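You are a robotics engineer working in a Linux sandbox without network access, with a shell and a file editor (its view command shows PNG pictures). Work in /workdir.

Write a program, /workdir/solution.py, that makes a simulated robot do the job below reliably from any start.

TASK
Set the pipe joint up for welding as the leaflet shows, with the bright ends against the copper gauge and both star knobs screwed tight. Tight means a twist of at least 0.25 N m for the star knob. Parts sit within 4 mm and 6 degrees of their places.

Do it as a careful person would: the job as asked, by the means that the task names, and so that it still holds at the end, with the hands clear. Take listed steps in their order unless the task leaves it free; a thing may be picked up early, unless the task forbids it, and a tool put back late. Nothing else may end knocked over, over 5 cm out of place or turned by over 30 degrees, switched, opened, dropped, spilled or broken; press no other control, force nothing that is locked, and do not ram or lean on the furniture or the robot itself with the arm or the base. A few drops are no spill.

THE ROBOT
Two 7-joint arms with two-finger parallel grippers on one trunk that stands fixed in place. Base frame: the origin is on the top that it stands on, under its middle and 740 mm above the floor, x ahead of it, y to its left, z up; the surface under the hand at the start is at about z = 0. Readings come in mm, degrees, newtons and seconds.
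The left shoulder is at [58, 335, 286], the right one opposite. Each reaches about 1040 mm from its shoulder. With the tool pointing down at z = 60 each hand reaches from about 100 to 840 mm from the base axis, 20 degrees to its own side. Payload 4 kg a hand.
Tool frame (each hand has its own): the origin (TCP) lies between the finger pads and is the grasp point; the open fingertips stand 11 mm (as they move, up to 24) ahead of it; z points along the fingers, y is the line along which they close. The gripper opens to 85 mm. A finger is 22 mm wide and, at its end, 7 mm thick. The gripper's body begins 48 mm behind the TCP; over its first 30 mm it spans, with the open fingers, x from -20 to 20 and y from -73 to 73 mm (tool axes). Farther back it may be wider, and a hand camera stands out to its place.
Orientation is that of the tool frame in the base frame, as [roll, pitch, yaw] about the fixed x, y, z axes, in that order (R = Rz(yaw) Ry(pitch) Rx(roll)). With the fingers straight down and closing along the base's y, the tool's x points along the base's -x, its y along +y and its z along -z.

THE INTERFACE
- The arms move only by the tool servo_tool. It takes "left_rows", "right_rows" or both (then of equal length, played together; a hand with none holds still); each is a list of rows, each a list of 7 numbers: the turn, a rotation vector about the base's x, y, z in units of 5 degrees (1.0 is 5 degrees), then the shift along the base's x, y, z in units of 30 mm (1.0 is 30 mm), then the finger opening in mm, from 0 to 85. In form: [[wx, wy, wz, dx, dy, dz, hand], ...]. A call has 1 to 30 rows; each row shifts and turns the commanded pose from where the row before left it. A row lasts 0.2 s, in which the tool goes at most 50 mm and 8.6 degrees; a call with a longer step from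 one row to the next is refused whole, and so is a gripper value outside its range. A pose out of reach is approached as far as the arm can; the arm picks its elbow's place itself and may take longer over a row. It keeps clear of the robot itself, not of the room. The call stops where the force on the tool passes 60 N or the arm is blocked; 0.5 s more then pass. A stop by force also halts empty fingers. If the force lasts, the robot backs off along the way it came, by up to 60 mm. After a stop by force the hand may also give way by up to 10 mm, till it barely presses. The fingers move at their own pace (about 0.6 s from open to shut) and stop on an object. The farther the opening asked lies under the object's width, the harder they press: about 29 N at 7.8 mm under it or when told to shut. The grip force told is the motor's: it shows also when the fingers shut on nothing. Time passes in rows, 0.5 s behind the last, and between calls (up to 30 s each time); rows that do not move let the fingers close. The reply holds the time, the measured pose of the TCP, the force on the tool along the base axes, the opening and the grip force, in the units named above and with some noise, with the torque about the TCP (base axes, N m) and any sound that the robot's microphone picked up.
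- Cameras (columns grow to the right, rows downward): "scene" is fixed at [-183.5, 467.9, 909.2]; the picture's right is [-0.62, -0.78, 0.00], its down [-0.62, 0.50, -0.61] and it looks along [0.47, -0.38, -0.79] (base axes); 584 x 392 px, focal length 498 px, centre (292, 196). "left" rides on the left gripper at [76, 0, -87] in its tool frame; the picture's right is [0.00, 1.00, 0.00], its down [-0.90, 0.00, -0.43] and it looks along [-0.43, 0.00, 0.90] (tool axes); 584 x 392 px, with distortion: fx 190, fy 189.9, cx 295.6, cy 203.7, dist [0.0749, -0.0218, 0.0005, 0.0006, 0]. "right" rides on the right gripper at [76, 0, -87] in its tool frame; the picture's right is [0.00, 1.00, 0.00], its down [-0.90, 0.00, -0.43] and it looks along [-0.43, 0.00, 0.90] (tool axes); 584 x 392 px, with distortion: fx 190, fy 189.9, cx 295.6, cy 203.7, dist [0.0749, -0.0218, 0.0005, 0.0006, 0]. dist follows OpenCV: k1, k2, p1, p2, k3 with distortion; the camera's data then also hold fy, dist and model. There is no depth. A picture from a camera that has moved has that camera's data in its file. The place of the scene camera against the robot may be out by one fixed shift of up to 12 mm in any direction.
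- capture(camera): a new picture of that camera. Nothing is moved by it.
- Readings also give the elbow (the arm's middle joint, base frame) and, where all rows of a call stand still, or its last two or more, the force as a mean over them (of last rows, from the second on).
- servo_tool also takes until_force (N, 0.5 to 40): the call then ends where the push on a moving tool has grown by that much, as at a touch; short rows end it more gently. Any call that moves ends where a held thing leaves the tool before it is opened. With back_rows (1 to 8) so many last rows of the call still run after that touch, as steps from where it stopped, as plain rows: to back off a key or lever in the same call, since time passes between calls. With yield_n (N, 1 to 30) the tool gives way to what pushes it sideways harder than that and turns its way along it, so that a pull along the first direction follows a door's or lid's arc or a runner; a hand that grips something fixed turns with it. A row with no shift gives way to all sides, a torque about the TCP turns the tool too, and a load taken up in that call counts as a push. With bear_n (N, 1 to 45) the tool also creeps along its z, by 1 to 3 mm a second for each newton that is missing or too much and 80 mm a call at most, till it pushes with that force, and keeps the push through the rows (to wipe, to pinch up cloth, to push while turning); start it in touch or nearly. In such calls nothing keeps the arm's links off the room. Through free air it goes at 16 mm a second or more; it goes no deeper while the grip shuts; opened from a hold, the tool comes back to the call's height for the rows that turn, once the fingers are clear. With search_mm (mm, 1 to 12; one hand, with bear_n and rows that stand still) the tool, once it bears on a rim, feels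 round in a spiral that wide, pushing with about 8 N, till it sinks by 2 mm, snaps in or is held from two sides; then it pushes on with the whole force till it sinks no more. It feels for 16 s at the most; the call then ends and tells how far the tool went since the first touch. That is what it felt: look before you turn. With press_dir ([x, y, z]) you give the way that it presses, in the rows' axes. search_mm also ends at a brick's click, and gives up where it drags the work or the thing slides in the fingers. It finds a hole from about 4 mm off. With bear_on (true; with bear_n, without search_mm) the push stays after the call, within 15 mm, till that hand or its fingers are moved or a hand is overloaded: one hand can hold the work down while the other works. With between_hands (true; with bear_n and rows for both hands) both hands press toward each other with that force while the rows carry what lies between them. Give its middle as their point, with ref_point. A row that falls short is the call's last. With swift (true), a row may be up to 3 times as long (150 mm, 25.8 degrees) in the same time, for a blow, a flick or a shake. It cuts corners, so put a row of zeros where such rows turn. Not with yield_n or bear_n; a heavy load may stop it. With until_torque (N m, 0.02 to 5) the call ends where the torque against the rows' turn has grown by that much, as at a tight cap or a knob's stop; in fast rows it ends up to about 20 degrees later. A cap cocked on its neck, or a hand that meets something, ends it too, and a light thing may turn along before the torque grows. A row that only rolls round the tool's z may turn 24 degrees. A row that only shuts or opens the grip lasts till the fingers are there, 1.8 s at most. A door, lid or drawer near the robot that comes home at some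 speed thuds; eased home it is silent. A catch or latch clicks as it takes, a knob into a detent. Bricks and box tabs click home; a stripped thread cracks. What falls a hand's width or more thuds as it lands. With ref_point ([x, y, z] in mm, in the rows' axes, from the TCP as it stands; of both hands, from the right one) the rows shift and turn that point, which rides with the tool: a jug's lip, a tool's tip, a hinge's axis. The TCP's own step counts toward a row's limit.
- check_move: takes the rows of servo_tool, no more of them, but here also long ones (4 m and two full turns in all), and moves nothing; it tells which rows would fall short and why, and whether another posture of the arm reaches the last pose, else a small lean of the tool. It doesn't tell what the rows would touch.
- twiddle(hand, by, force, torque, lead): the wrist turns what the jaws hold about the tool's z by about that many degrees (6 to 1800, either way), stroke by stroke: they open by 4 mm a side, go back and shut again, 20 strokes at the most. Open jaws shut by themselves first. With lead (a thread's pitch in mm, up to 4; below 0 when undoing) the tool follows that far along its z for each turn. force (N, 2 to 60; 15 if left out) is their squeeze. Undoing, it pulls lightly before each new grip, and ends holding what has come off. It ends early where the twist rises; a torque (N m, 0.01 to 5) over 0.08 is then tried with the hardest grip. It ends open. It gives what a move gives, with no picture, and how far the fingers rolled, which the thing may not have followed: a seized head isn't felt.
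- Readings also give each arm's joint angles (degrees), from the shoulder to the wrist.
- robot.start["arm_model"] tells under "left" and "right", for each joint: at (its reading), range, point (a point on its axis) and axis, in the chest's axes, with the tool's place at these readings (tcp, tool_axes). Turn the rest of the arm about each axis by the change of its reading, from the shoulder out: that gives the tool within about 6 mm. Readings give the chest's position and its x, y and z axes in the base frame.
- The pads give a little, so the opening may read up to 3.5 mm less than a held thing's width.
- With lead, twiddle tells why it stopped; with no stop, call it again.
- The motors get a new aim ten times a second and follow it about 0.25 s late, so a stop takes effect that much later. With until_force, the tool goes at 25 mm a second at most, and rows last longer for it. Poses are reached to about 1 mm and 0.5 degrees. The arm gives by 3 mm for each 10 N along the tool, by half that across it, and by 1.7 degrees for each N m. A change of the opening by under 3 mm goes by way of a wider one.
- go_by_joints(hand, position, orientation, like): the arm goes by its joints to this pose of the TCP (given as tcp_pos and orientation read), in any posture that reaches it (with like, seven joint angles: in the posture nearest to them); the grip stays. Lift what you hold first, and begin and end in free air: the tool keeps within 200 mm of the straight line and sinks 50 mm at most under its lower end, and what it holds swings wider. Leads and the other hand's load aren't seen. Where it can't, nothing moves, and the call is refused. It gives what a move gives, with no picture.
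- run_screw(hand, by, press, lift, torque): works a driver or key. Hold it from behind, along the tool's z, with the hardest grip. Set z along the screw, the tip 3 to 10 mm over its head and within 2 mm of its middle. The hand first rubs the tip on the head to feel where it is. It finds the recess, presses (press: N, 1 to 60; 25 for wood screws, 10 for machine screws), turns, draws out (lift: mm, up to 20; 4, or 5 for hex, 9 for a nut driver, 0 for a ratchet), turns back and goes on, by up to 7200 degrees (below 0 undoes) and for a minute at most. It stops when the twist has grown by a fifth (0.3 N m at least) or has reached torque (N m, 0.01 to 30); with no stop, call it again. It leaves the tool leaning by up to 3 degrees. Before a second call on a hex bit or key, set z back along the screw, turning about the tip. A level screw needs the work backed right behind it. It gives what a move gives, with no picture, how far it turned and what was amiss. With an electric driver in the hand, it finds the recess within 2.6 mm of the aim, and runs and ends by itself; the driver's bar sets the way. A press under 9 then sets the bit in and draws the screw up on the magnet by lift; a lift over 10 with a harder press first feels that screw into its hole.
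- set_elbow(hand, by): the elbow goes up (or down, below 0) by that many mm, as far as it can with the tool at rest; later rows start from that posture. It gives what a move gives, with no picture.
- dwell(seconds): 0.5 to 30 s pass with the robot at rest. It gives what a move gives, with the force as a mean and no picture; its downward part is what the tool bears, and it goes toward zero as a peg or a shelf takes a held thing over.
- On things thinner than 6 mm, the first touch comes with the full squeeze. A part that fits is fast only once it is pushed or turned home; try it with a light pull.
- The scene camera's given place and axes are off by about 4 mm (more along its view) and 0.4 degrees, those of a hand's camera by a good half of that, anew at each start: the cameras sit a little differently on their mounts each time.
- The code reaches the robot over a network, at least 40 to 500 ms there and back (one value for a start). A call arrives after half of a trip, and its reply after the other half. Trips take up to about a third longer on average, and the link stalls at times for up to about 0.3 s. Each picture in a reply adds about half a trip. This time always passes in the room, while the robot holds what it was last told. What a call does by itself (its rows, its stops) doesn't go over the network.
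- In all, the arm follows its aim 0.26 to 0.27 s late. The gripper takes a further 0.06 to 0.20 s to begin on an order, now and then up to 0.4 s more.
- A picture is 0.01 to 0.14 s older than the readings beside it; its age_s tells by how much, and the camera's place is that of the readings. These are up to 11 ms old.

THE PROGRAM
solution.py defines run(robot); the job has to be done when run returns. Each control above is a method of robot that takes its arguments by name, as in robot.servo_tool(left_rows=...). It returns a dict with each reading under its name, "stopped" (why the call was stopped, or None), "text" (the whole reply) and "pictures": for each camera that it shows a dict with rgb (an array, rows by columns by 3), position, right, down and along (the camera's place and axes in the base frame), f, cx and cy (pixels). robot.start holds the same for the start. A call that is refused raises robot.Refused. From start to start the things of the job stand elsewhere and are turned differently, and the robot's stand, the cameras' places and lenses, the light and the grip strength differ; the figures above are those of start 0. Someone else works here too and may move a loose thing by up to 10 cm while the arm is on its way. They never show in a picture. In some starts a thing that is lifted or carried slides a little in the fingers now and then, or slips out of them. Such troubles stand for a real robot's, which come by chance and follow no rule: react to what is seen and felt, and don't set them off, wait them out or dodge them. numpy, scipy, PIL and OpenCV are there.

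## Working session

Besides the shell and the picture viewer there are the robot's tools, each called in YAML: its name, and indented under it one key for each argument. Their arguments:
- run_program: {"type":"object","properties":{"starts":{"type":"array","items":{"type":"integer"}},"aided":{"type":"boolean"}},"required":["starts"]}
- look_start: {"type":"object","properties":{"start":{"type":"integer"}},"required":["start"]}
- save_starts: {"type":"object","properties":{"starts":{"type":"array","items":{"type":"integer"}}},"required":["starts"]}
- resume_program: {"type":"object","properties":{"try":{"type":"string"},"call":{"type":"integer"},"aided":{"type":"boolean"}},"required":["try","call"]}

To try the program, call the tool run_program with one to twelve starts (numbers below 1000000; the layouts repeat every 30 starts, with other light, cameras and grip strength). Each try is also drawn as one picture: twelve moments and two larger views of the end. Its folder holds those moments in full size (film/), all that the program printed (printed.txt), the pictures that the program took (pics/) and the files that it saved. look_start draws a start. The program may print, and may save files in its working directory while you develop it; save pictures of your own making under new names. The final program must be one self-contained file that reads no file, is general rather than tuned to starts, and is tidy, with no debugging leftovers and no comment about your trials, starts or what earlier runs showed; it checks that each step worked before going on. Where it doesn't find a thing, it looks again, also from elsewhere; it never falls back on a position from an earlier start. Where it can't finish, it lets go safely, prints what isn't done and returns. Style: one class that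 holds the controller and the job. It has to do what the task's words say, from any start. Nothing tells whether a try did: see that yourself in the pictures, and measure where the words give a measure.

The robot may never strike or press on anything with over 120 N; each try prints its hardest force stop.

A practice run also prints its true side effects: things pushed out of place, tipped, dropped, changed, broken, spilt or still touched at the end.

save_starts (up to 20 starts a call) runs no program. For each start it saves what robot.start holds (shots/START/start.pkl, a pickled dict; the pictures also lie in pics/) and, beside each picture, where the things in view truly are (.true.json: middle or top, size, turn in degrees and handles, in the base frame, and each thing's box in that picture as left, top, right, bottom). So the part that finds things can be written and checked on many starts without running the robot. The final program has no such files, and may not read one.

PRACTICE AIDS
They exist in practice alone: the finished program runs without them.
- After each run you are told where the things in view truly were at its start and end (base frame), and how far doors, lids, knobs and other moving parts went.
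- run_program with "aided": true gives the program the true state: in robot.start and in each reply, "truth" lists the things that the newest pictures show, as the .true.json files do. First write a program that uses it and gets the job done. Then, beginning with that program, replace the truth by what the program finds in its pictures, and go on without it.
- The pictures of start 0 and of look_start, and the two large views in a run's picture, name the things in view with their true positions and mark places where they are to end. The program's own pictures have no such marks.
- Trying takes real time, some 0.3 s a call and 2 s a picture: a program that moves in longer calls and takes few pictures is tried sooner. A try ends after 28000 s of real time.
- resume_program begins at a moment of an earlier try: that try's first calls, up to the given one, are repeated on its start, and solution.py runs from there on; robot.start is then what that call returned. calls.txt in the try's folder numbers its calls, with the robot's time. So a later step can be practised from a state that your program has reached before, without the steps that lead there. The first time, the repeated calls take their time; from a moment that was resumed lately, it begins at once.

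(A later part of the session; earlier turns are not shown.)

View /workdir/v/m.png

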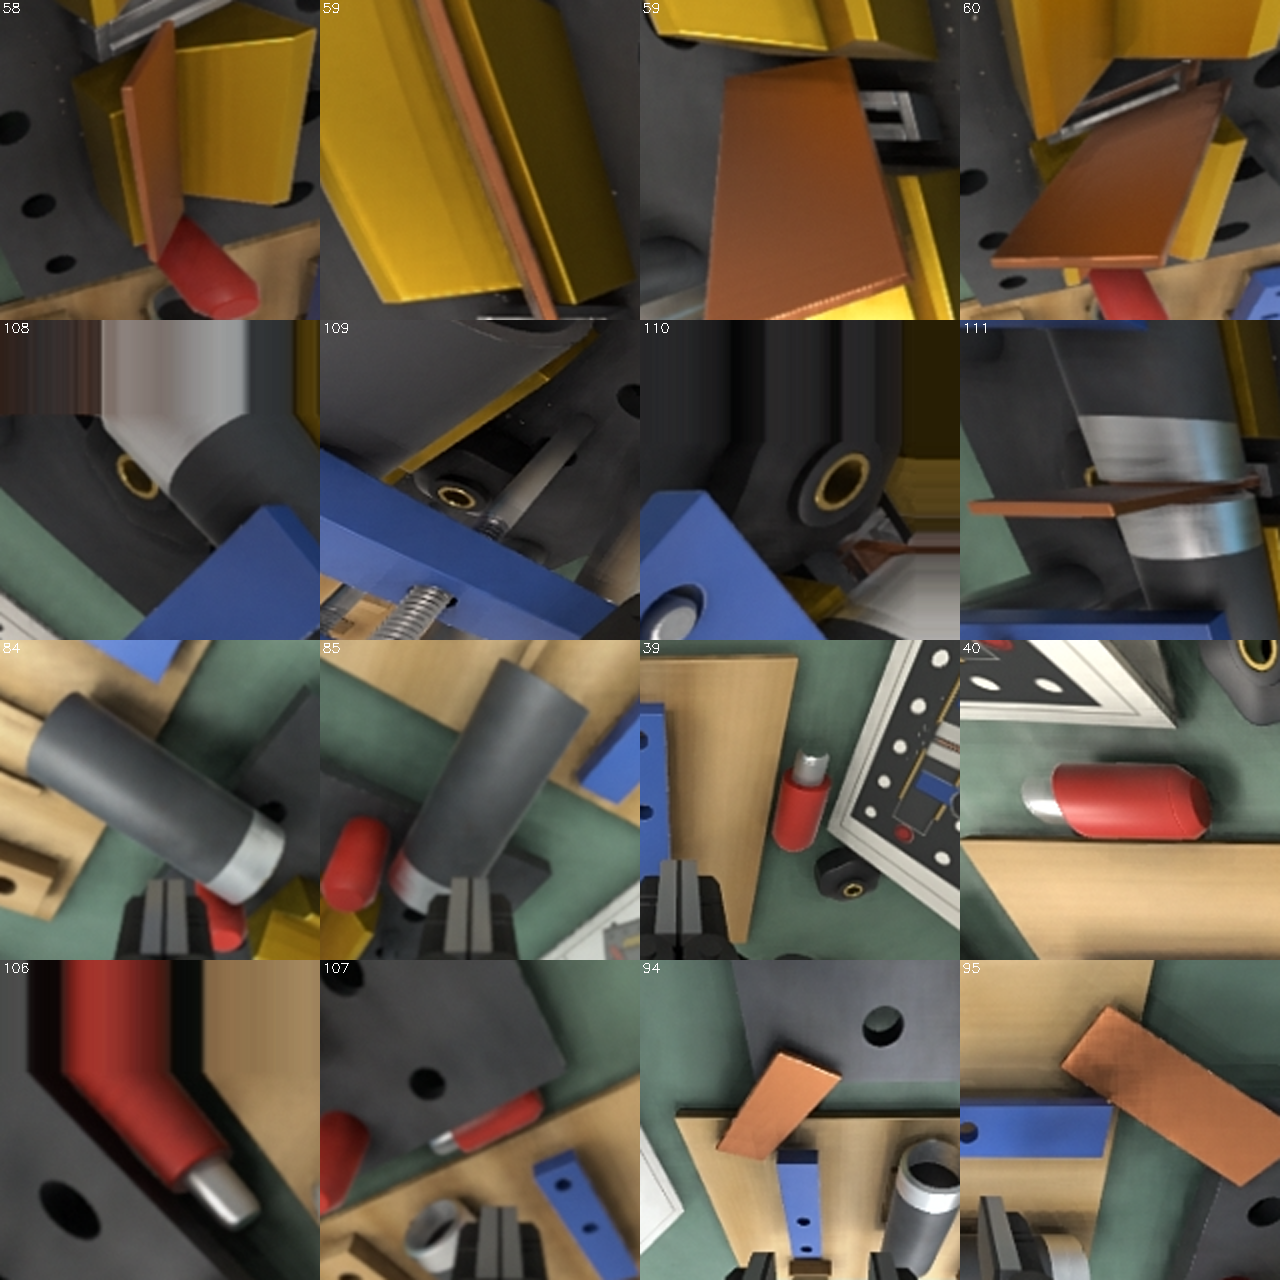

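```bash
cd /workdir && wc -l src/*.py && cat src/a_geom.py src/b_models.py
```

```text
  164 src/a_geom.py
  251 src/b_models.py
  328 src/c_vision.py
   81 src/d_world.py
  786 src/e_job.py
  112 src/z_dev.py
 1722 total
"""Sets a pipe joint up for welding on a fixture plate, in the order of the leaflet.

Lengths are in mm, angles in degrees, poses are 4 x 4 matrices. The plate's frame has its origin
on the plate's top under the gauge slot, x toward the clamp posts and y along the pipes.
"""
import functools
import itertools
import operator
from types import SimpleNamespace

import cv2
import numpy as np
from numpy.linalg import inv, norm
from scipy import ndimage
from scipy.optimize import least_squares
from scipy.sparse.csgraph import dijkstra
from scipy.spatial import ConvexHull
from scipy.spatial.distance import cdist
from scipy.spatial.transform import Rotation

HANDS = ("left", "right")
SIDE = {"left": 1, "right": -1}
FIRST = operator.itemgetter(0)


# ---------------------------------------------------------------- poses

def shift(x=0.0, y=0.0, z=0.0):
    pose = np.eye(4)
    pose[:3, 3] = x, y, z
    return pose


def turn(x=0.0, y=0.0, z=0.0):
    """The pose that turns by the rotation vector (x, y, z)."""
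    pose = np.eye(4)
    pose[:3, :3] = cv2.Rodrigues(np.radians(np.array([x, y, z], float)))[0]
    return pose


def nudge(six):
    return shift(*six[:3]) @ turn(*six[3:])


def about(axis, angles):
    """Poses that turn about the x, y or z axis (0, 1 or 2) by these angles."""
    angles, a, b = np.radians(angles), (axis + 1) % 3, (axis + 2) % 3
    poses = np.zeros(np.shape(angles) + (4, 4)) + np.eye(4)
    poses[..., a, a] = poses[..., b, b] = np.cos(angles)
    poses[..., b, a], poses[..., a, b] = np.sin(angles), -np.sin(angles)
    return poses


def apply(pose, points):
    """Points moved by a pose; many poses give as many sets of points."""
    offset = pose[:3, 3] if pose.ndim == 2 else pose[..., None, :3, 3]
    return np.asarray(points, float) @ pose[..., :3, :3].swapaxes(-1, -2) + offset


def rotvec(pose):
    return Rotation.from_matrix(pose[:3, :3]).as_rotvec(degrees=True)


def apart(a, b):
    """Distance and angle between two poses."""
    return norm(a[:3, 3] - b[:3, 3]), norm(rotvec(inv(a) @ b))


def heading(vector):
    return np.degrees(np.arctan2(vector[..., 1], vector[..., 0]))


def angle_of(cosine):
    return np.degrees(np.arccos(np.clip(cosine, -1, 1)))


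def pointing_down(yaw, lean=0.0):
    """A tool with its camera toward yaw; with lean above 0 the wrist leans to the camera's side."""
    return about(2, yaw) @ about(1, lean) @ turn(x=180)


def box(xs, ys, zs):
    return np.array(list(itertools.product(xs, ys, zs)), float)


def circle(radius, z, x=0.0, y=0.0, count=32):
    angle = np.arange(count) * 2 * np.pi / count
    return np.c_[x + radius * np.cos(angle), y + radius * np.sin(angle), np.full(count, float(z))]


def lathe(profile, x=0.0, y=0.0, count=32):
    """The corners of a round solid, given by (radius, z) pairs."""
    return np.vstack([circle(radius, z, x, y, count) for radius, z in profile])


def prism(half_length, section):
    """The corners of a solid that runs along x and has this (y, z) section."""
    return np.array([(x, y, z) for x in (-half_length, half_length) for y, z in section], float)


def fill(corners, spacing):
    """Points on all lines between a solid's corners, about that far apart."""
    lines = [np.linspace(a, b, int(norm(a - b) / spacing) + 2)
             for a, b in itertools.combinations(corners, 2)]
    points = np.vstack([corners] + lines)
    return points[np.unique(np.round(points / spacing), axis=0, return_index=True)[1]]


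def unit(vectors):
    return vectors / np.maximum(norm(vectors, axis=-1, keepdims=True), 1e-9)


def raising(up):
    """The shortest turn that makes this direction point up."""
    axis = np.cross(up, (0, 0, 1))
    angle = np.degrees(np.arctan2(norm(axis), up[2]))
    return turn(*(angle * unit(axis))) if axis.any() else turn(x=angle)


# ---------------------------------------------------------------- cameras

def project(view, points):
    """Pixels of points of the base frame."""
    local = (np.asarray(points, float) - view.pose[:3, 3]) @ view.pose[:3, :3]
    depth = np.maximum(local[..., 2], 1.0)
    x, y = local[..., 0] / depth, local[..., 1] / depth
    square = np.minimum(x * x + y * y, 4.0)
    k1, k2, p1, p2, k3 = view.dist
    gain = 1 + square * (k1 + square * (k2 + square * k3))
    u = x * gain + 2 * p1 * x * y + p2 * (square + 2 * x * x)
    v = y * gain + 2 * p2 * x * y + p1 * (square + 2 * y * y)
    pixels = np.stack([view.lens[0, 0] * u + view.lens[0, 2], view.lens[1, 1] * v + view.lens[1, 2]], -1)
    return np.clip(pixels, -5000, 5000)


def on_level(view, pixels, z):
    """Where the rays of these pixels meet the height z."""
    pixels = np.asarray(pixels, float).reshape(-1, 1, 2)
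    flat = cv2.undistortPointsIter(pixels, view.lens, view.dist, None, None, (3, 20, 1e-5)).reshape(-1, 2)
    rays = np.c_[flat, np.ones(len(flat))] @ view.pose[:3, :3].T
    return view.pose[:3, 3] + rays * ((z - view.pose[2, 3]) / np.minimum(rays[:, 2], -1e-3))[:, None]


def sample(image, pixels):
    """An image's values at these pixels, zero outside the picture; a map of bytes gives shares from 0 to 1."""
    shape = pixels.shape[:-1]
    flat = pixels.reshape(-1, 2).astype(np.float32)
    count = len(flat)
    grid = np.pad(flat, ((0, 256 - count % 256), (0, 0))).reshape(-1, 256, 2)
    values = cv2.remap(image, grid, None, cv2.INTER_LINEAR) / np.float32(255 if image.dtype == np.uint8 else 1)
    return values.reshape(-1, *image.shape[2:])[:count].reshape(*shape, *image.shape[2:])


def tool_pose(reply, hand):
    pose = shift(*reply[hand + "_tcp_pos"])
    pose[:3, :3] = Rotation.from_euler("xyz", reply[hand + "_orientation"], degrees=True).as_matrix()
    return pose


def camera_pose(picture):
    pose = shift(*picture["position"])
    axes = np.array([picture["right"], picture["down"], picture["along"]], float).T
    pose[:3, :3] = Rotation.from_matrix(axes).as_matrix()
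    return pose


# ---------------------------------------------------------------- the robot

UPPER_ARM, FOREARM, WRIST_TO_TCP = 420.8, 314.4, 309.4
SHOULDER = {hand: np.array([60.0, 330.0 * SIDE[hand], 286.0]) for hand in HANDS}
JOINT_LIMITS = np.array([165, 115, 175, 142, 160, 113, 155])
FOLDED = np.array([0, -8, 0, 58, 0, 112, 0.0])
STANDS = [lathe([(48, 0), (48, 330)], *SHOULDER[hand][:2], count=16) for hand in HANDS] + [
    lathe([(35, 0), (35, 1000)], count=16), lathe([(52, 0), (52, 105)], count=16), box((-90, 78), (-30, 30), (95, 130))]
CAMERA_IN_TOOL = shift(76, 0, -87) @ turn(y=-25.5) @ turn(z=90)


def fingertip(opening):
    """How far the fingertips stand ahead of the TCP; they swing forward as they close."""
    return np.sqrt(57.15 ** 2 - (opening / 2 - 4.9) ** 2) - 32.4


def hand_solids(opening):
    """The hand as convex solids in the tool frame: five to a finger, two of its body, its camera and the wrist."""
    y, z = opening / 2, fingertip(opening)
    finger = [prism(11, [(y, z), (y + 7, z), (y + 7, z - 40), (y, z - 40)]),
              prism(10.5, [(y + 7, z - 7), (y + 13, z - 10), (y + 14, z - 40), (y + 7, z - 40)]),
              prism(14, [(y, z - 38), (y + 14, z - 35), (y + 31, z - 47), (y + 31, z - 58), (y, z - 52)]),
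              prism(14, [(y + 31, z - 50), (y + 15, z - 55), (45, -100), (72, -95)]),
              prism(20, [(y, z - 42), (y + 15, z - 42), (24, -85), (4, -85)])]
    return finger + [solid * (1, -1, 1) for solid in finger] + [
        lathe([(28, -66), (44, -80), (46, -200)], count=8), box((-20, 20), (-32, 32), (-50, -80)),
        box((30, 95), (-18, 18), (-72, -125)), box((0, 80), (-48, 48), (-140, -180))]


@functools.lru_cache(maxsize=None)
def hand_points(width, opening):
    """Points all over the hand as it closes from an opening to a width."""
    wide, narrow = hand_solids(opening), hand_solids(width)
    return np.vstack([fill(solid, 6) for solid in wide[:10] + narrow[:1] + narrow[5:6]]
                     + [fill(solid, 16) for solid in wide[10:]])


def arm_frames(hand, joints):
    """The poses of elbow, wrist and tool for one or many sets of joint angles."""
    angles, spin = np.moveaxis(joints, -1, 0), SIDE[hand]
    frames = [shift(*SHOULDER[hand]) @ about(2, -spin * angles[0])]
    for bend, twist, length in zip(angles[1::2], angles[2::2], (UPPER_ARM, FOREARM, WRIST_TO_TCP)):
        frames.append(frames[-1] @ about(1, bend) @ about(2, spin * twist) @ shift(z=length))
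    return frames[1], frames[2], frames[3] @ turn(z=180)


def posture(hand, tools):
    """The joint angles that reach one or many tool poses with the elbow straight up; NaN where none do."""
    reach, spin = tools[..., :3, 3] - WRIST_TO_TCP * tools[..., :3, 2] - SHOULDER[hand], SIDE[hand]
    length, azimuth = norm(reach, axis=-1), heading(reach)
    elbow = angle_of((length ** 2 - UPPER_ARM ** 2 - FOREARM ** 2) / (2 * UPPER_ARM * FOREARM))
    shoulder = angle_of(reach[..., 2] / length) - angle_of(
        (length ** 2 + UPPER_ARM ** 2 - FOREARM ** 2) / (2 * length * UPPER_ARM))
    wrist = about(1, -shoulder - elbow) @ about(2, -azimuth) @ tools @ turn(z=180)
    bend = angle_of(wrist[..., 2, 2])
    joints = np.stack([-spin * azimuth, shoulder, 0 * bend, elbow, spin * heading(wrist[..., :2, 2]),
                       bend, spin * heading(wrist[..., 2, :2] * (-1, 1))], -1)
    valid = (elbow > 20) & (bend > 12) & (norm(reach[..., :2], axis=-1) > 120) & (np.abs(joints) < JOINT_LIMITS).all(-1)
    return np.where(valid[..., None], joints, np.nan)


def strain(joints):
    """A cost that grows as a posture nears the ends of the joints or a stretched elbow or wrist."""
    base, _, _, elbow, roll, bend, spin = np.abs(np.moveaxis(joints, -1, 0))
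    over = np.array([spin - 100, roll - 80, 3 * (elbow - 132), 1.5 * (45 - elbow), 2 * (25 - bend), base - 90])
    return np.where(np.isnan(base), np.inf, ((over.clip(0) / 30) ** 2).sum(0))


def awkwardness(hand, tools):
    """A cost of tool poses that grows as they lean and as they strain the arm; endless out of reach."""
    lean, roll = angle_of(-tools[..., 2, 2]), 90 - angle_of(tools[..., 2, 1])
    cost = (lean / 35) ** 2 + (roll / 20) ** 2 + ((lean - 65).clip(0) / 10) ** 2
    return np.where(lean < 93, cost + strain(posture(hand, tools)), np.inf)


def arm_balls(hand, joints):
    """The arm as balls, for one or many postures: their centres and radii. The last six make up the hand."""
    elbow, wrist, tool = arm_frames(hand, joints)
    centres = [apply(elbow, np.linspace((0, 0, -UPPER_ARM), (0, 0, 0), 8)),
               apply(wrist, np.linspace((0, 0, -FOREARM), (0, 0, 0), 7)[1:]),
               apply(tool, [(0, 0, -266), (0, 0, -223), (0, 0, -180), (0, 0, -5), (0, 38, -65), (0, -38, -65),
                            (0, 0, -125), (70, 0, -95), (35, 0, -160)])]
    return np.concatenate(centres, -2), np.r_[np.full(17, 55.0), 45, 40, 40, 48, 32, 55]


def gap_between(first, second):
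    """The least gap between one or many sets of balls and another set."""
    distance = norm(first[0][..., None, :] - second[0], axis=-1)
    return (distance - first[1][:, None] - second[1]).min((-1, -2))


def waypoints(hand, start, goal):
    """Postures by which an arm may travel: its start, its goal, both lifted, and others high over the bench."""
    ends = np.array([start, goal])
    lifted = [posture(hand, shift(z=height) @ arm_frames(hand, ends)[2]) for height in (70, 150)]
    shapes = [FOLDED] + [posture(hand, shift(*SHOULDER[hand][:2]) @ shift(out, 0, height) @ pointing_down(90))
                         for out, height in ((280, 450), (340, 360), (460, 280), (460, 420), (600, 260))]
    others = [np.r_[base, shape[1:6], spin]
              for base, shape, spin in itertools.product([*ends[:, 0], *range(-90, 121, 30)], shapes, ends[:, 6])]
    postures = np.vstack([ends, *lifted, others])
    return postures[np.isfinite(postures[:, 1])]


# ---------------------------------------------------------------- the fixture and its parts

PLATE_TOP = 30.0
BOARD_TOP = 9.0
HOLDER_TOP = 23.0
PLATE = box((-75, 105), (-150, 150), (-PLATE_TOP, 0))
HOLES = box((-50, 0, 50), range(-125, 126, 50), (0,))
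HOLE_RADIUS = 8.0
FITTINGS = [box((-20, 20), (-6, 6), (0, 14))] + [
    lathe([(radius, 0), (radius, top)], x, y)
    for y in (-50, 50) for radius, x, top in ((4, 45, 90), (11, 85, 60), (4, 85, 75))]
THREAD_PITCH = 1.25
THREAD_TRAVEL = 7.8
KNOB_TORQUE = 0.4


def ring_mark(bright, dark, facing):
    """A round edge on a part's surface: a circle on its bright side, one on its dark side."""
    return SimpleNamespace(points=(bright + dark) / 2, inward=bright - dark,
                           facing=np.broadcast_to(np.array(facing, float), bright.shape))


def peg(x=0.0):
    return lathe([(6, -16), (7.5, -14.5), (7.5, 0)], x)


def holds_of(grips, points):
    """The ways to hold a part made of these points: costs, widths, the tool in its frame, the corners of the hand."""
    options = []
    for frame, width, depth, cost in grips:
        solids = hand_solids(width + 8)
        palm = [ConvexHull(solid).equations for solid in solids[2:5] + solids[7:]]
        for lean, flip, less in itertools.product(range(-180, 180, 15), (0, 180), (0, 4, 8)):
            tool = frame @ turn(y=lean) @ pointing_down(flip) @ shift(z=depth - less - fingertip(width))
            local = apply(inv(tool), points)
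            if all((local @ planes[:, :3].T + planes[:, 3]).max(1).min() > 2 for planes in palm):
                options.append((cost + (less / 4) ** 2, width, tool, np.vstack(hand_solids(width))))
    return SimpleNamespace(**dict(zip(("costs", "widths", "tools", "corners"), map(np.array, zip(*options)))))


def make_kind(name, solids, grips, rests, falls, twins, places, entry, marks=(), is_round=False):
    """One kind of part.

    solids: (convex solid, colour) pairs. grips: (frame whose y axis joins the pads, width, depth of the
    fingertips, cost). rests: the directions of its own frame that may point up when it is put down; falls: those
    that can do so besides. twins: the turns that leave it alike. places: where it belongs on the plate. entry: how
    far it sinks into its place.
    """
    body = [solid for solid, colour in solids if colour == solids[0][1]]
    filling = np.vstack([fill(solid[::1 + 3 * is_round], 9) for solid in body])
    corners = np.vstack([solid for solid, _ in solids])
    return SimpleNamespace(name=name, solids=solids, colour=solids[0][1], marks=marks, corners=corners,
                           bounds=box(*zip(corners.min(0), corners.max(0))), is_round=is_round,
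                           filling=filling, middle=(filling.min(0) + filling.max(0)) / 2,
                           holds=holds_of(grips, np.vstack([filling, corners])), rests=np.array(rests, float),
                           ups=unit(np.array(rests + falls, float)), twins=np.array(twins), places=places, entry=entry)


ALL_ROUND = about(2, np.arange(0, 360, 15))
END_FOR_END = [np.eye(4), turn(z=180)]

VEE = make_kind(
    "vee block",
    [(prism(35, [(0, 0), (25 * s, 0), (25 * s, 30), (21 * s, 30), (0, 9)]), "gold") for s in (1, -1)]
    + [(peg(x), "grey") for x in (-25, 25)],
    grips=[(shift(x, 0, 17), 50, 10, (x / 18) ** 2) for x in (0, 9, 17, 23)]
    + [(shift(0, 14, 14) @ turn(z=90), 70, 9, 1.6)],
    rests=[(0, 0, 1), (0, 1, 0), (1, 0, 0)], falls=[(0, 0.64, 0.77), (0, 0, -1)], twins=END_FOR_END,
    places=[shift(y=y) @ turn(z=90) for y in (50, -50)], entry=16)
PIN = make_kind(
    "stop pin", [(lathe([(12, 0), (12, 39), (8.3, 46)]), "red"), (peg(), "grey")],
    grips=[(shift(z=26), 24, 8, 0), (shift(z=33), 24, 7, 1.5), (shift(z=12), 24, 7, 1.5),
           (shift(z=15) @ turn(x=90), 62, 8, 3)],
    rests=[(1, 0, 0)], falls=[(0, 0, 1), (0, 0, -1)], twins=ALL_ROUND,
    places=[shift(y=y) for y in (125, -125)], entry=16, is_round=True)
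GAUGE = make_kind(
    "gauge", [(box((-15, 15), (-1.5, 1.5), (0, 95)), "copper")],
    grips=[(shift(z=82), 3, 11, 0), (shift(z=82) @ turn(z=90), 30, 11, 1), (shift(z=74) @ turn(z=90), 30, -3.5, 5)],
    rests=[(0, 1, 0)], falls=[(0, 0, 1)], twins=END_FOR_END + [shift(z=95) @ turn(x=180), shift(z=95) @ turn(y=180)],
    places=[np.eye(4)], entry=14)
PIPE = make_kind(
    "pipe", [(lathe([(21, -55), (21, 53), (18.5, 55)]), "grey")],
    marks=[ring_mark(circle(21, 37.5), circle(21, 36.5), circle(1, 0))],
    grips=[(shift(z=z), 42, 7, (z / 18) ** 2) for z in (0, -8, -15, -22, -40, 22, 40)],
    rests=[(1, 0, 0)], falls=[(0, 0, 1), (0, 0, -1)], twins=ALL_ROUND,
    places=[shift(0, 56.5 * s, 39.2) @ turn(x=90 * s) for s in (1, -1)], entry=31, is_round=True)
STRAP = make_kind(
    "clamp strap", [(box((-56, 56), (-12, 12), (0, 12)), "blue")],
    marks=[ring_mark(circle(5.3, z, x), circle(4.3, z, x), (0, 0, z - 6)) for x in (4, 44) for z in (0, 12)],
    grips=[(shift(x, 0, 6), 24, 8, (x / 18) ** 2) for x in (-4, -30, 24)] + [(shift(-4, 0, 6) @ turn(x=90), 12, 8, 1)],
    rests=[(0, 0, 1)], falls=[(0, 1, 0)], twins=[np.eye(4), shift(z=12) @ turn(x=180)],
    places=[shift(41, y, 61) for y in (50, -50)], entry=30)
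KNOB = make_kind(
    "star knob", [(lathe([(17.5, 6), (18.7, 8), (18.7, 20), (17.5, 22)]), "grey"), (lathe([(9, 0), (9, 6)]), "grey")],
    marks=[ring_mark(circle(a, 22), circle(b, 22), (0, 0, 1)) for a, b in ((4.4, 3.4), (5.4, 6.4))],
    grips=[(shift(z=14), 38, 8, 0), (shift(z=9), 38, 8, 3)],
    rests=[(0, 0, 1), (1, 0, 0)], falls=[(0.57, 0, 0.82), (0, 0, -1)], twins=ALL_ROUND,
    places=[shift(45, y, 80.5) for y in (50, -50)], entry=9, is_round=True)
LEAFLET_ORDER = (VEE, PIN, GAUGE, PIPE, STRAP, KNOB)


def middle_of(kind, pose):
    return apply(pose, kind.middle)


def lying(kind, up):
    """A part's pose with this direction of its frame up, on the ground and with its middle over the origin."""
    pose = raising(up) @ shift(*-kind.middle)
    return shift(z=-apply(pose, kind.corners)[:, 2].min()) @ pose


def levelled(kind, pose):
    """Of all the poses that a round part seems to have, the one with its y axis level."""
    return pose @ turn(z=heading(pose[2, :2])) if kind.is_round else pose


def misplaced(kind, pose, goal):
    """How far, in mm and degrees, a part is from a goal, allowing for its symmetry."""
    distance = norm(middle_of(kind, pose) - middle_of(kind, goal))
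    if kind.is_round:
        return distance, angle_of(pose[:3, 2] @ goal[:3, 2])
    return distance, min(apart(pose @ twin, goal)[1] for twin in kind.twins)


def overlap(first, second):
    """Whether two parts would fill the same space."""
    close = cdist(*(apply(part.pose, part.kind.filling) for part in (first, second))) < 6
    between = middle_of(first.kind, first.pose) - middle_of(second.kind, second.pose)
    return max(close.any(0).mean(), close.any(1).mean()) > 0.25 or norm(between) < 18


def cheapest_chain(costs, fees, ends):
    """The cheapest way to take a part from pose 0 to one of the ends, by one grasp or by several in turn.

    costs[pose, grasp] is what a grasp costs at a pose, fees[grasp] what it costs in itself. Returns the sum
    and the (pose, grasp) pairs of picking up and putting down.
    """
    value = np.where(ends, 0, np.inf)
    for _ in range(4):
        value = np.minimum(value, (costs + fees + (costs + value[:, None]).min(0)).min(1))
    onward, chain, pose = costs + value[:, None], [], 0
    while 0 < value[pose] < np.inf:
        grasp = (costs[pose] + fees + onward.min(0)).argmin()
        chain += [(pose, grasp), (onward[:, grasp].argmin(), grasp)]
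        pose = chain[-1][0]
    return value[0], chain
```

```bash
cd /workdir && cat src/c_vision.py src/d_world.py
```

```text
# ---------------------------------------------------------------- colours and masks

TABLE_TINT = np.array([0.825, 1.0, 0.875])


def table_pixels(rgb):
    colours = rgb.reshape(-1, 3).astype(float) + 4
    green = np.log(colours[:, 1] / np.sqrt(colours[:, 0] * colours[:, 2]))
    return colours[(green > 0.1) & (green < 0.25) & (colours[:, 1] > np.maximum(colours[:, 0] * 1.08, 60))]


def colour_maps(rgb, gains):
    """For each colour, how much every pixel is of it (0 to 255); "bright" is a log brightness."""
    def above(value, limit, width):
        return np.clip(0.5 + (value - limit) / (2 * width), 0, 1)

    smooth = cv2.GaussianBlur(rgb, (0, 0), 0.7)
    burnt = above(smooth.min(2), 225, 20)[..., None]
    logs = np.log(smooth * (gains + (1 - gains) * burnt) + 5).astype(np.float32)
    warm, yellow = logs[..., 0] - logs[..., 1], logs[..., 1] - logs[..., 2]
    gold, red, green = yellow - 1.3 * np.abs(warm), warm - 1.2 * yellow, 0.8 * warm - 0.6 * yellow
    shares = {
        "gold": above(gold, 0.4, 0.12),
        "red": above(red, 0.25, 0.15) * above(warm, 0.3, 0.1),
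        "copper": above(warm, 0.37, 0.08) * above(-red, -0.18, 0.1) * above(-gold, -0.25, 0.1),
        "blue": above(-yellow - 0.5 * warm, 0.25, 0.1) * above(-yellow, 0.08, 0.08),
        "grey": above(green, -0.11, 0.04) * above(-np.hypot(warm, yellow), -0.21, 0.07),
        "table": above(-np.hypot(warm + 0.17, yellow - 0.12), -0.1, 0.02),
        "wood": above(-np.hypot(1.4 * (warm - 0.18), yellow - 0.36), -0.18, 0.02)}
    maps = {colour: np.round(255 * share).astype(np.uint8) for colour, share in shares.items()}
    return {**maps, "bright": 1.5 * np.log(rgb.mean(2) + 10).astype(np.float32)}


def silhouette(view, solids, grow=0):
    """A mask of convex solids of the base frame."""
    mask = np.zeros(view.rgb.shape[:2], np.uint8)
    for solid in solids:
        ahead = solid[(solid - view.pose[:3, 3]) @ view.pose[:3, 2] > 12]
        if len(ahead) > 2:
            cv2.fillConvexPoly(mask, cv2.convexHull(np.round(project(view, ahead) * 8).astype(np.int32)), 1, shift=3)
    return cv2.dilate(mask, disc(grow)) > 0


def disc(radius):
    return cv2.getStructuringElement(cv2.MORPH_ELLIPSE, (2 * radius + 1, 2 * radius + 1))


def robot_solids(readings, camera):
    """What of the robot can stand in a camera's view."""
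    ball = lathe([(0.5, -0.9), (1, -0.3), (1, 0.3), (0.5, 0.9)], count=8)
    solids = []
    for hand in HANDS:
        own = hand == camera
        shapes = hand_solids(readings[hand + "_opening"])
        solids += [apply(tool_pose(readings, hand), solid) for solid in (shapes[:-2] if own else shapes)]
        centres = arm_balls(hand, readings[hand + "_joint angles"])[0][:10 if own else 17]
        solids += [np.vstack([a + 55 * ball, b + 55 * ball]) for a, b in zip(centres, centres[1:])]
    return solids + STANDS


def screened(views, solids):
    """The views, with these convex solids known to hide what lies behind them."""
    screens = [ConvexHull(solid).equations for solid in solids]
    return [SimpleNamespace(**{**vars(view), "screens": screens}) for view in views]


def visible(view, points):
    clear = sample(view.free, project(view, points)) > 0.99
    for planes in view.screens:
        start, end = (ends @ planes[:, :3].T + planes[:, 3] + 0.3 for ends in (points, view.pose[:3, 3]))
        crossing = start / np.where(start == end, 1e-9, start - end)
        clear &= np.where(start >= end, crossing, 0).max(1).clip(0) >= np.where(start < end, crossing, 1).min(1)
    return clear


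def patches(mask, least):
    """The mask without its patches of fewer pixels than that."""
    _, labels, stats, _ = cv2.connectedComponentsWithStats(mask.astype(np.uint8), connectivity=4)
    return (stats[:, cv2.CC_STAT_AREA] >= least)[labels] & mask


# ---------------------------------------------------------------- finding the plate

def dark_spots(view):
    """The places at the plate's height where a view shows a dark spot of a hole's size."""
    grid = np.stack(np.meshgrid(np.arange(0, 950, 2.0), np.arange(-900, 800, 2.0), PLATE_TOP, indexing="ij"), -1)[:, :, 0]
    pixels = project(view, grid)
    bright = cv2.GaussianBlur(sample(view.colours["bright"], pixels), (0, 0), 1.0)
    rim = disc(7) - np.pad(disc(6), 1)
    contrast = cv2.erode(bright, rim) - cv2.dilate(bright, disc(1))
    on_grey = cv2.filter2D(sample(view.colours["grey"] & view.free, pixels), -1, rim / rim.sum()) > 0.6
    return grid[(contrast > 0.35) & (contrast == cv2.dilate(contrast, disc(8))) & on_grey]


def guess_plate(views):
    """The plate's pose from the grid of its holes, or None."""
    face = box(np.linspace(-68, 98, 9), np.linspace(-143, 143, 13), (0,))
    best, best_score = None, 12
    for view in views:
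        spots = dark_spots(view)
        for a, b in itertools.permutations(spots, 2):
            if abs(norm(b - a) - 50) > 3:
                continue
            frame = shift(*a) @ turn(z=heading(b - a) - 90)
            local = apply(inv(frame), spots)
            for hole in HOLES:
                distance = norm((local + hole)[:, None] - HOLES[None], axis=2)
                matched = (distance.min(0) < 5).sum()
                if matched < 8 or matched + 10 <= best_score:
                    continue
                pose = frame @ shift(*-hole)
                points = apply(pose, face)
                grey = (2 * sample(view.colours["grey"], project(view, points)) - 1) * visible(view, points)
                score = matched + 10 * grey.mean() - 0.1 * np.minimum(distance.min(0), 5).mean()
                if score > best_score:
                    best, best_score = pose, score
    return best


def measure_holes(view, plate):
    """The holes that a view shows whole, and the pixels of their middles."""
    patch = np.stack(np.meshgrid(np.arange(-20, 20.1, 0.5), np.arange(-20, 20.1, 0.5), 0, indexing="ij"), -1)[:, :, 0]
    grey = view.rgb.mean(2, dtype=np.float32)
    holes, pixels = [], []
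    for hole in HOLES:
        where = project(view, apply(plate, hole + patch))
        shade = sample(grey, where)
        labels = ndimage.label(shade < (np.median(shade) + np.percentile(shade, 5)) / 2)[0]
        near = labels[28:53, 28:53]
        if not near.any():
            continue
        spot = labels == np.bincount(near[near > 0]).argmax()
        middle = patch[spot].mean(0)
        distance = norm(patch - middle, axis=2)
        whole = sample(view.free, where)[distance < HOLE_RADIUS + 2].min() > 0.99
        if whole and distance[spot].max() < HOLE_RADIUS + 1 and distance[~spot].min() > HOLE_RADIUS - 1.5:
            holes.append(hole)
            pixels.append(project(view, apply(plate, hole + middle)))
    return np.reshape(holes, (-1, 3)), np.reshape(pixels, (-1, 2))


# ---------------------------------------------------------------- finding the parts

def outline(kind, pose, view):
    """The edges that a part should show: (colour, points of the part, outward normals in the picture)."""
    def seen(points):
        return project(view, apply(pose, points))

    def normals_of(points, tangents, inward):
        along = unit(seen(points + 0.05 * unit(tangents)) - seen(points))
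        normals = np.c_[along[:, 1], -along[:, 0]]
        return normals * np.where((normals * inward).sum(1) > 0, -1, 1)[:, None]

    rims = [solid[cv2.convexHull(seen(solid).astype(np.float32), returnPoints=False).ravel()]
            for solid, _ in kind.solids]
    rims = [np.vstack([rim, rim[:1]]) for rim in rims]
    polygons = [seen(rim) for rim in rims]
    edges = []
    for index, (rim, polygon) in enumerate(zip(rims, polygons)):
        length = np.r_[0, np.cumsum(norm(np.diff(polygon, axis=0), axis=1) + 1e-6)]
        count = int(np.clip(length[-1] / 2.5, 16, 110))
        stations = (np.arange(count) + 0.5) * length[-1] / count
        side = np.searchsorted(length, stations) - 1
        tangents = rim[side + 1] - rim[side]
        points = rim[side] + tangents * ((stations - length[side]) / np.diff(length)[side])[:, None]
        normals = normals_of(points, tangents, polygon[:-1].mean(0) - seen(points))
        beyond = seen(points) + 1.5 * normals
        bare = np.ones(count, bool)
        for other in polygons[:index] + polygons[index + 1:]:
            sides, offsets = np.diff(other, axis=0), beyond[:, None] - other[:-1]
            cross = sides[:, 0] * offsets[..., 1] - sides[:, 1] * offsets[..., 0]
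            bare &= (cross.min(1) < 0) & (cross.max(1) > 0)
        edges.append((kind.solids[index][1], points[bare], normals[bare]))
    eye = apply(inv(pose), view.pose[:3, 3])
    for mark in kind.marks:
        shown = (unit(eye - mark.points) * unit(mark.facing)).sum(1) > 0.3
        tangents = np.roll(mark.points, 1, 0) - np.roll(mark.points, -1, 0)
        normals = normals_of(mark.points, tangents, seen(mark.points + mark.inward) - seen(mark.points))
        edges.append(("bright", mark.points[shown], normals[shown]))
    hidden_below = HOLDER_TOP + 9 if kind is GAUGE and abs(pose[2, 2]) > 0.9 else -np.inf
    clear = [visible(view, apply(pose, points)) & (apply(pose, points)[:, 2] > hidden_below) for _, points, _ in edges]
    return [(colour, points[keep], normals[keep]) for (colour, points, normals), keep in zip(edges, clear) if keep.any()]


def probe_edges(view, colour, pixels, normals, reach):
    """Along each normal, where the colour ends: the offset, how sure that is, and the colour's step there."""
    offsets = np.arange(-2 * reach - 5, 2 * reach + 6) / 2
    where = pixels[:, None] + offsets[None, :, None] * normals[:, None]
    shade, rgb = sample(view.colours[colour], where), 255 * sample(view.rgb, where)
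    step = np.clip(ndimage.correlate1d(shade, np.array([1, 1, 1, 0, 0, 0, -1, -1, -1]) / 3, axis=1), 0, 1)
    slope = norm(np.roll(rgb, 1, 1) - np.roll(rgb, -1, 1), axis=2)
    strength = (step + 0.12 * (colour != "bright")) * (np.minimum(slope, 25) + 5 if reach > 3 else slope)
    strength *= (sample(view.free, where) > 0.99) * np.exp(-0.5 * (offsets / reach) ** 2) * (np.abs(offsets) <= reach)
    rows, peak = np.arange(len(pixels)), np.clip(strength.argmax(1), 2, len(offsets) - 3)
    sure = np.minimum(strength[rows, peak] / 12, 1)
    peak += np.stack([slope[rows, peak + k] for k in (-1, 0, 1)]).argmax(0) - 1
    before, at, after = (slope[rows, peak + k] for k in (-1, 0, 1))
    fraction = np.clip(0.5 * (after - before) / np.maximum(2 * at - before - after, 1e-3), -0.5, 0.5)
    return offsets[peak] + fraction / 2, sure, step[rows, peak]


def fit(kind, pose, views, spread, axes=None, reaches=(10, 10, 6, 4, 2, 2, 2)):
    """Moves a part until its edges lie on those of the pictures.

    spread: how far it may shift along and turn about the three axes (those of the base, if none are given).
    """
    pivot = shift(*middle_of(kind, pose))
    if axes is not None:
        pivot[:3, :3] = axes[:3, :3]
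    local, spread, six = inv(pivot) @ pose, np.array(spread, float), np.zeros(6)
    for reach in reaches:
        now = pivot @ nudge(six) @ local
        varied = [pivot @ nudge(six + 0.05 * step) @ local for step in np.eye(6)]
        slopes, gaps, weights = [np.zeros((0, 6))], [np.zeros(0)], [np.zeros(0)]
        for view in views:
            for colour, points, normals in outline(kind, now, view):
                pixels = project(view, np.stack([apply(each, points) for each in [now] + varied]))
                offset, sure, _ = probe_edges(view, colour, pixels[0], normals, reach)
                slopes.append(((pixels[1:] - pixels[0]) * normals).sum(2).T / 0.05)
                gaps.append(offset)
                weights.append(sure * (1.0 if colour in (kind.colour, "bright") else 0.3))
        slopes, gaps, weights = np.vstack(slopes), np.concatenate(gaps), np.concatenate(weights)
        change = np.zeros(6)
        for scale in (0.6 * reach, 0.3 * reach, 0.2 * reach):
            trust = weights / (1 + ((gaps - slopes @ change) / scale) ** 2)
            change = np.linalg.solve(slopes.T * trust @ slopes + np.diag(spread ** -2),
                                     slopes.T @ (trust * gaps) - six / spread ** 2)
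        six += change
    return pivot @ nudge(six) @ local


def agreement(kind, pose, views):
    """How well (0 to 1) the pictures bear a pose out; views that hardly show the part do not count."""
    body = [apply(pose, solid) for solid, colour in kind.solids if colour == kind.colour]
    pegs = [apply(pose, solid[:32].mean(0)) for solid, colour in kind.solids if colour != kind.colour]
    scores = []
    for view, past_body in zip(views, screened(views, body)):
        edges, marks = [], []
        for colour, points, normals in outline(kind, pose, view):
            offset, sure, step = probe_edges(view, colour, project(view, apply(pose, points)), normals, 2)
            hit = np.minimum(step / 0.4 + 0.4 * sure * (colour == "grey"), 1) * np.exp(-0.5 * (offset / 1.1) ** 4)
            (marks if colour == "bright" else edges).extend(hit)
        if len(edges) < 10:
            continue
        score = np.mean(edges)
        if kind.marks:
            score = 0.75 * score + 0.25 * (np.mean(marks) if len(marks) >= 5 else 0.5)
        if pegs:
            absent = sample(view.colours[kind.colour], project(view, pegs)) * visible(past_body, np.array(pegs))
            score -= 0.25 * absent.mean()
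        scores.append(score)
    return float(np.mean((sorted(scores, reverse=True) + [0.3, 0.3])[:max(2, len(scores) - 1)]))


def fit_in_fingers(kind, guesses, pads, views):
    """The likeliest pose of a held part, with its score: near one of the guesses, or slid down and swung in the pads."""
    slid = [shift(z=-sink) @ pads @ turn(y=swing) @ inv(pads) @ guesses[-1]
            for sink, swing in itertools.product((0, 8, 16, 24), (0, -13, 13, -28, 28, -45, 45))]
    best = -np.inf, 0, None
    for start in guesses[:-1] + slid:
        pose = fit(kind, start, views, (3, 0.4, 4, 0.5, 5, 0.5), pads)
        score = agreement(kind, pose, views * (2 if len(views) == 1 else 1))
        best = max(best, (score - 0.002 * sum(misplaced(kind, pose, guesses[-1])), score, pose), key=FIRST)
        if best[0] > 0.7:
            break
    return best[1:]


def blobs(kind, view):
    """The middle pixels of patches that have the part's colour and about its size."""
    mask = ((view.colours[kind.colour] & view.free) > 127).astype(np.uint8)
    if kind.colour == "grey":
        mask = cv2.morphologyEx(mask, cv2.MORPH_OPEN, disc(2))
    _, _, stats, middles = cv2.connectedComponentsWithStats(cv2.morphologyEx(mask, cv2.MORPH_CLOSE, disc(1)))
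    face = np.sort(np.ptp(kind.filling, axis=0))[1:].prod()
    for area, pixel in zip(stats[1:, cv2.CC_STAT_AREA], middles[1:]):
        if area >= 25:
            ball = on_level(view, pixel, 30) + 10 * np.vstack([np.eye(3), -np.eye(3), circle(1, 0, count=8)])
            size = area * 260 / max(cv2.contourArea(cv2.convexHull(project(view, ball).astype(np.float32))), 1e-3)
            if 0.2 * face < size < 3.5 * face:
                yield pixel


def rest_poses(kind, views, pixel):
    """The ways to lie behind a pixel of the first view that best agree with the part's colour in all views."""
    points, best = 0.85 * kind.filling[::len(kind.filling) // 70 + 1] + 0.15 * kind.middle, []
    for up in kind.ups:
        laid = raising(up) @ shift(*-kind.middle)
        yaws = (0,) if kind.is_round and abs(up[2]) > 0.99 else range(0, 360, 12)
        spots = [on_level(views[0], pixel, floor - apply(laid, kind.corners)[:, 2].min())[0] for floor in range(0, 70, 10)]
        poses = np.array([shift(*spot) @ turn(z=yaw) @ laid for spot in spots for yaw in yaws])
        cloud = apply(poses, points)
        shares = [((sample(view.colours[kind.colour], pixels) - 0.5) * sample(view.free, pixels)).mean(1)
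                  for view in views for pixels in [project(view, cloud)]]
        match = shares[0] + np.maximum(shares, -0.1).sum(0)
        best.append((match.max(), poses[match.argmax()]))
    for match, pose in best:
        if match > max(0.3, 0.6 * max(match for match, _ in best)):
            yield pose
            turned = shift(*middle_of(kind, pose)) @ turn(z=180) @ shift(*-middle_of(kind, pose)) @ pose
            if misplaced(kind, turned, pose)[1] > 20:
                yield turned


def nearest_views(views, point, count=4):
    shown = [view for view in views if visible(view, point + box((-8, 8), (-8, 8), (0,))).any()]
    return sorted(shown, key=lambda view: norm(view.pose[:3, 3] - point))[:count]


def search(kind, views, newest, wanted):
    """The parts of a kind that so many newest views show at spots for which wanted(spot) holds, the surest first."""
    found = []
    for view in views[-newest:]:
        for pixel in blobs(kind, view):
            spot = on_level(view, pixel, 30)[0]
            if not wanted(spot) or sum(part.score > 0.7 and norm(
                    project(view, middle_of(kind, part.pose)) - pixel) < 12 for part in found) > 1:
                continue
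            others = [view] + [other for other in nearest_views(views, spot) if other is not view][:3]
            fits = [fit(kind, pose, others, (15, 15, 15, 4, 4, 15)) for pose in rest_poses(kind, others, pixel)]
            parts = [SimpleNamespace(kind=kind, pose=levelled(kind, pose), score=agreement(
                kind, pose, nearest_views(views, middle_of(kind, pose))))
                for pose in fits if -8 < apply(pose, kind.corners)[:, 2].min() < 115]
            found += sorted(parts, key=lambda part: -part.score)[:1]
    found.sort(key=lambda part: -part.score)
    return [part for rank, part in enumerate(found) if not any(overlap(part, better) for better in found[:rank])]


# ---------------------------------------------------------------- the bench as a map of heights

MAP_CORNER = np.array([-320.0, -1024.0])
CELL, VOXEL = 4, 16
CELLS = MAP_CORNER + CELL * (np.moveaxis(np.indices((320, 500)), 0, -1) + 0.5)
LEVELS = (0, 9, 18, 30, 45, 60, 80, 105, 135, 170, 210)
UNSEEN, WALL = 280, 1000


def solids_of(parts):
    return [apply(part.pose, solid) for part in parts for solid, _ in part.kind.solids]


def floor_seen(view, plate, parts):
    """For each pixel, the height of the table, board or plate that it shows, or would but for the parts."""
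    wood, table = (view.colours[colour] > 127 for colour in ("wood", "table"))
    ground = patches(cv2.dilate((wood | table).astype(np.uint8), disc(1)) > 0, 2500)
    floor = np.select([patches(table, 60) & ground, patches(wood, 150) & ground], [0, BOARD_TOP], WALL)
    fixture = [apply(plate, solid) for solid in [PLATE] + FITTINGS if plate is not None]
    covered = silhouette(view, solids_of(parts) + fixture, 2)
    foreign = cv2.morphologyEx(((floor == WALL) & ~covered).astype(np.uint8), cv2.MORPH_OPEN, disc(2)) > 0
    unknown = ((floor == WALL) & ~foreign) | covered | (view.free == 0)
    floor = floor[tuple(ndimage.distance_transform_edt(unknown, return_distances=False, return_indices=True))]
    return np.select([view.free == 0, silhouette(view, fixture[:1])], [WALL, PLATE_TOP], floor)


def carve(heights, view, plate=None, parts=()):
    """Lowers the map wherever the view sees past a height to the floor behind."""
    floor = np.pad(floor_seen(view, plate, parts), 1, constant_values=WALL)
    near = norm(CELLS - view.pose[:2, 3], axis=2) < 1.6 * view.pose[2, 3]
    for level in LEVELS:
        open_cells = np.nonzero(near & (heights > level))
        pixels = project(view, np.c_[CELLS[open_cells], np.full(len(open_cells[0]), level)])
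        column, row = np.clip(np.round(pixels).astype(int) + 1, 0, np.array(floor.shape[::-1]) - 1).T
        heights[tuple(index[floor[row, column] <= level] for index in open_cells)] = level


def bench_of(heights):
    """The cells over the table and round the robot; walls may stand anywhere else."""
    table = patches(cv2.morphologyEx((heights == 0).astype(np.uint8), cv2.MORPH_OPEN, disc(3)) > 0, 400)
    robot = np.vstack([circle(135, 0, *SHOULDER[hand][:2]) for hand in HANDS] + [circle(200, 0)])
    corners = np.vstack([np.argwhere(table), (robot[:, :2] - MAP_CORNER) / CELL]).astype(np.int32)
    return cv2.fillConvexPoly(np.zeros(heights.shape, np.uint8), cv2.convexHull(corners[:, ::-1].copy()), 1) > 0


def relief(heights, solids):
    """A map of heights by the millimetre, with the walls and these convex solids on it."""
    fine = np.where(bench_of(heights), heights, WALL).astype(np.float32).repeat(CELL, 0).repeat(CELL, 1)
    for solid in solids:
        low, high = (np.clip(corner[:2] - MAP_CORNER, 0, fine.shape).astype(int) for corner in (solid.min(0), solid.max(0) + 1))
        window = np.s_[low[0]:high[0], low[1]:high[1]]
        planes = ConvexHull(solid).equations
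        rise = np.where(np.abs(planes[:, 2]) < 1e-4, 1e-4, planes[:, 2])
        z = -((np.moveaxis(np.mgrid[window], 0, -1) + MAP_CORNER + 0.5) @ planes[:, :2].T + planes[:, 3]) / rise
        top, bottom = z[..., rise > 0].min(-1), z[..., rise < 0].max(-1)
        fine[window] = np.maximum(fine[window], np.where(top >= bottom, top, 0))
    return fine


def height_under(fine, points):
    cells = np.clip((points[..., :2] - MAP_CORNER).astype(int), 0, np.array(fine.shape) - 1)
    return fine[cells[..., 0], cells[..., 1]]


def over(fine, points):
    """Whether all the points of a set, or of each of many sets, are clear of the map."""
    return (points[..., 2] > height_under(fine, points) + 1.5).all(-1)


def distance_field(fine):
    """For each voxel over the bench, how far the nearest thing is."""
    coarse = fine.reshape(fine.shape[0] // VOXEL, VOXEL, -1, VOXEL).max((1, 3))
    return VOXEL * (ndimage.distance_transform_edt(coarse[..., None] < VOXEL * np.arange(60)) - 0.5)


def room_around(field, balls):
    """The least gap between one or many sets of balls and the things on the bench."""
    voxels = np.moveaxis((balls[0] - np.r_[MAP_CORNER, 0]) / VOXEL - 0.5, -1, 0)
    return (ndimage.map_coordinates(field, voxels, order=1, mode="nearest") - balls[1]).min(-1)
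```

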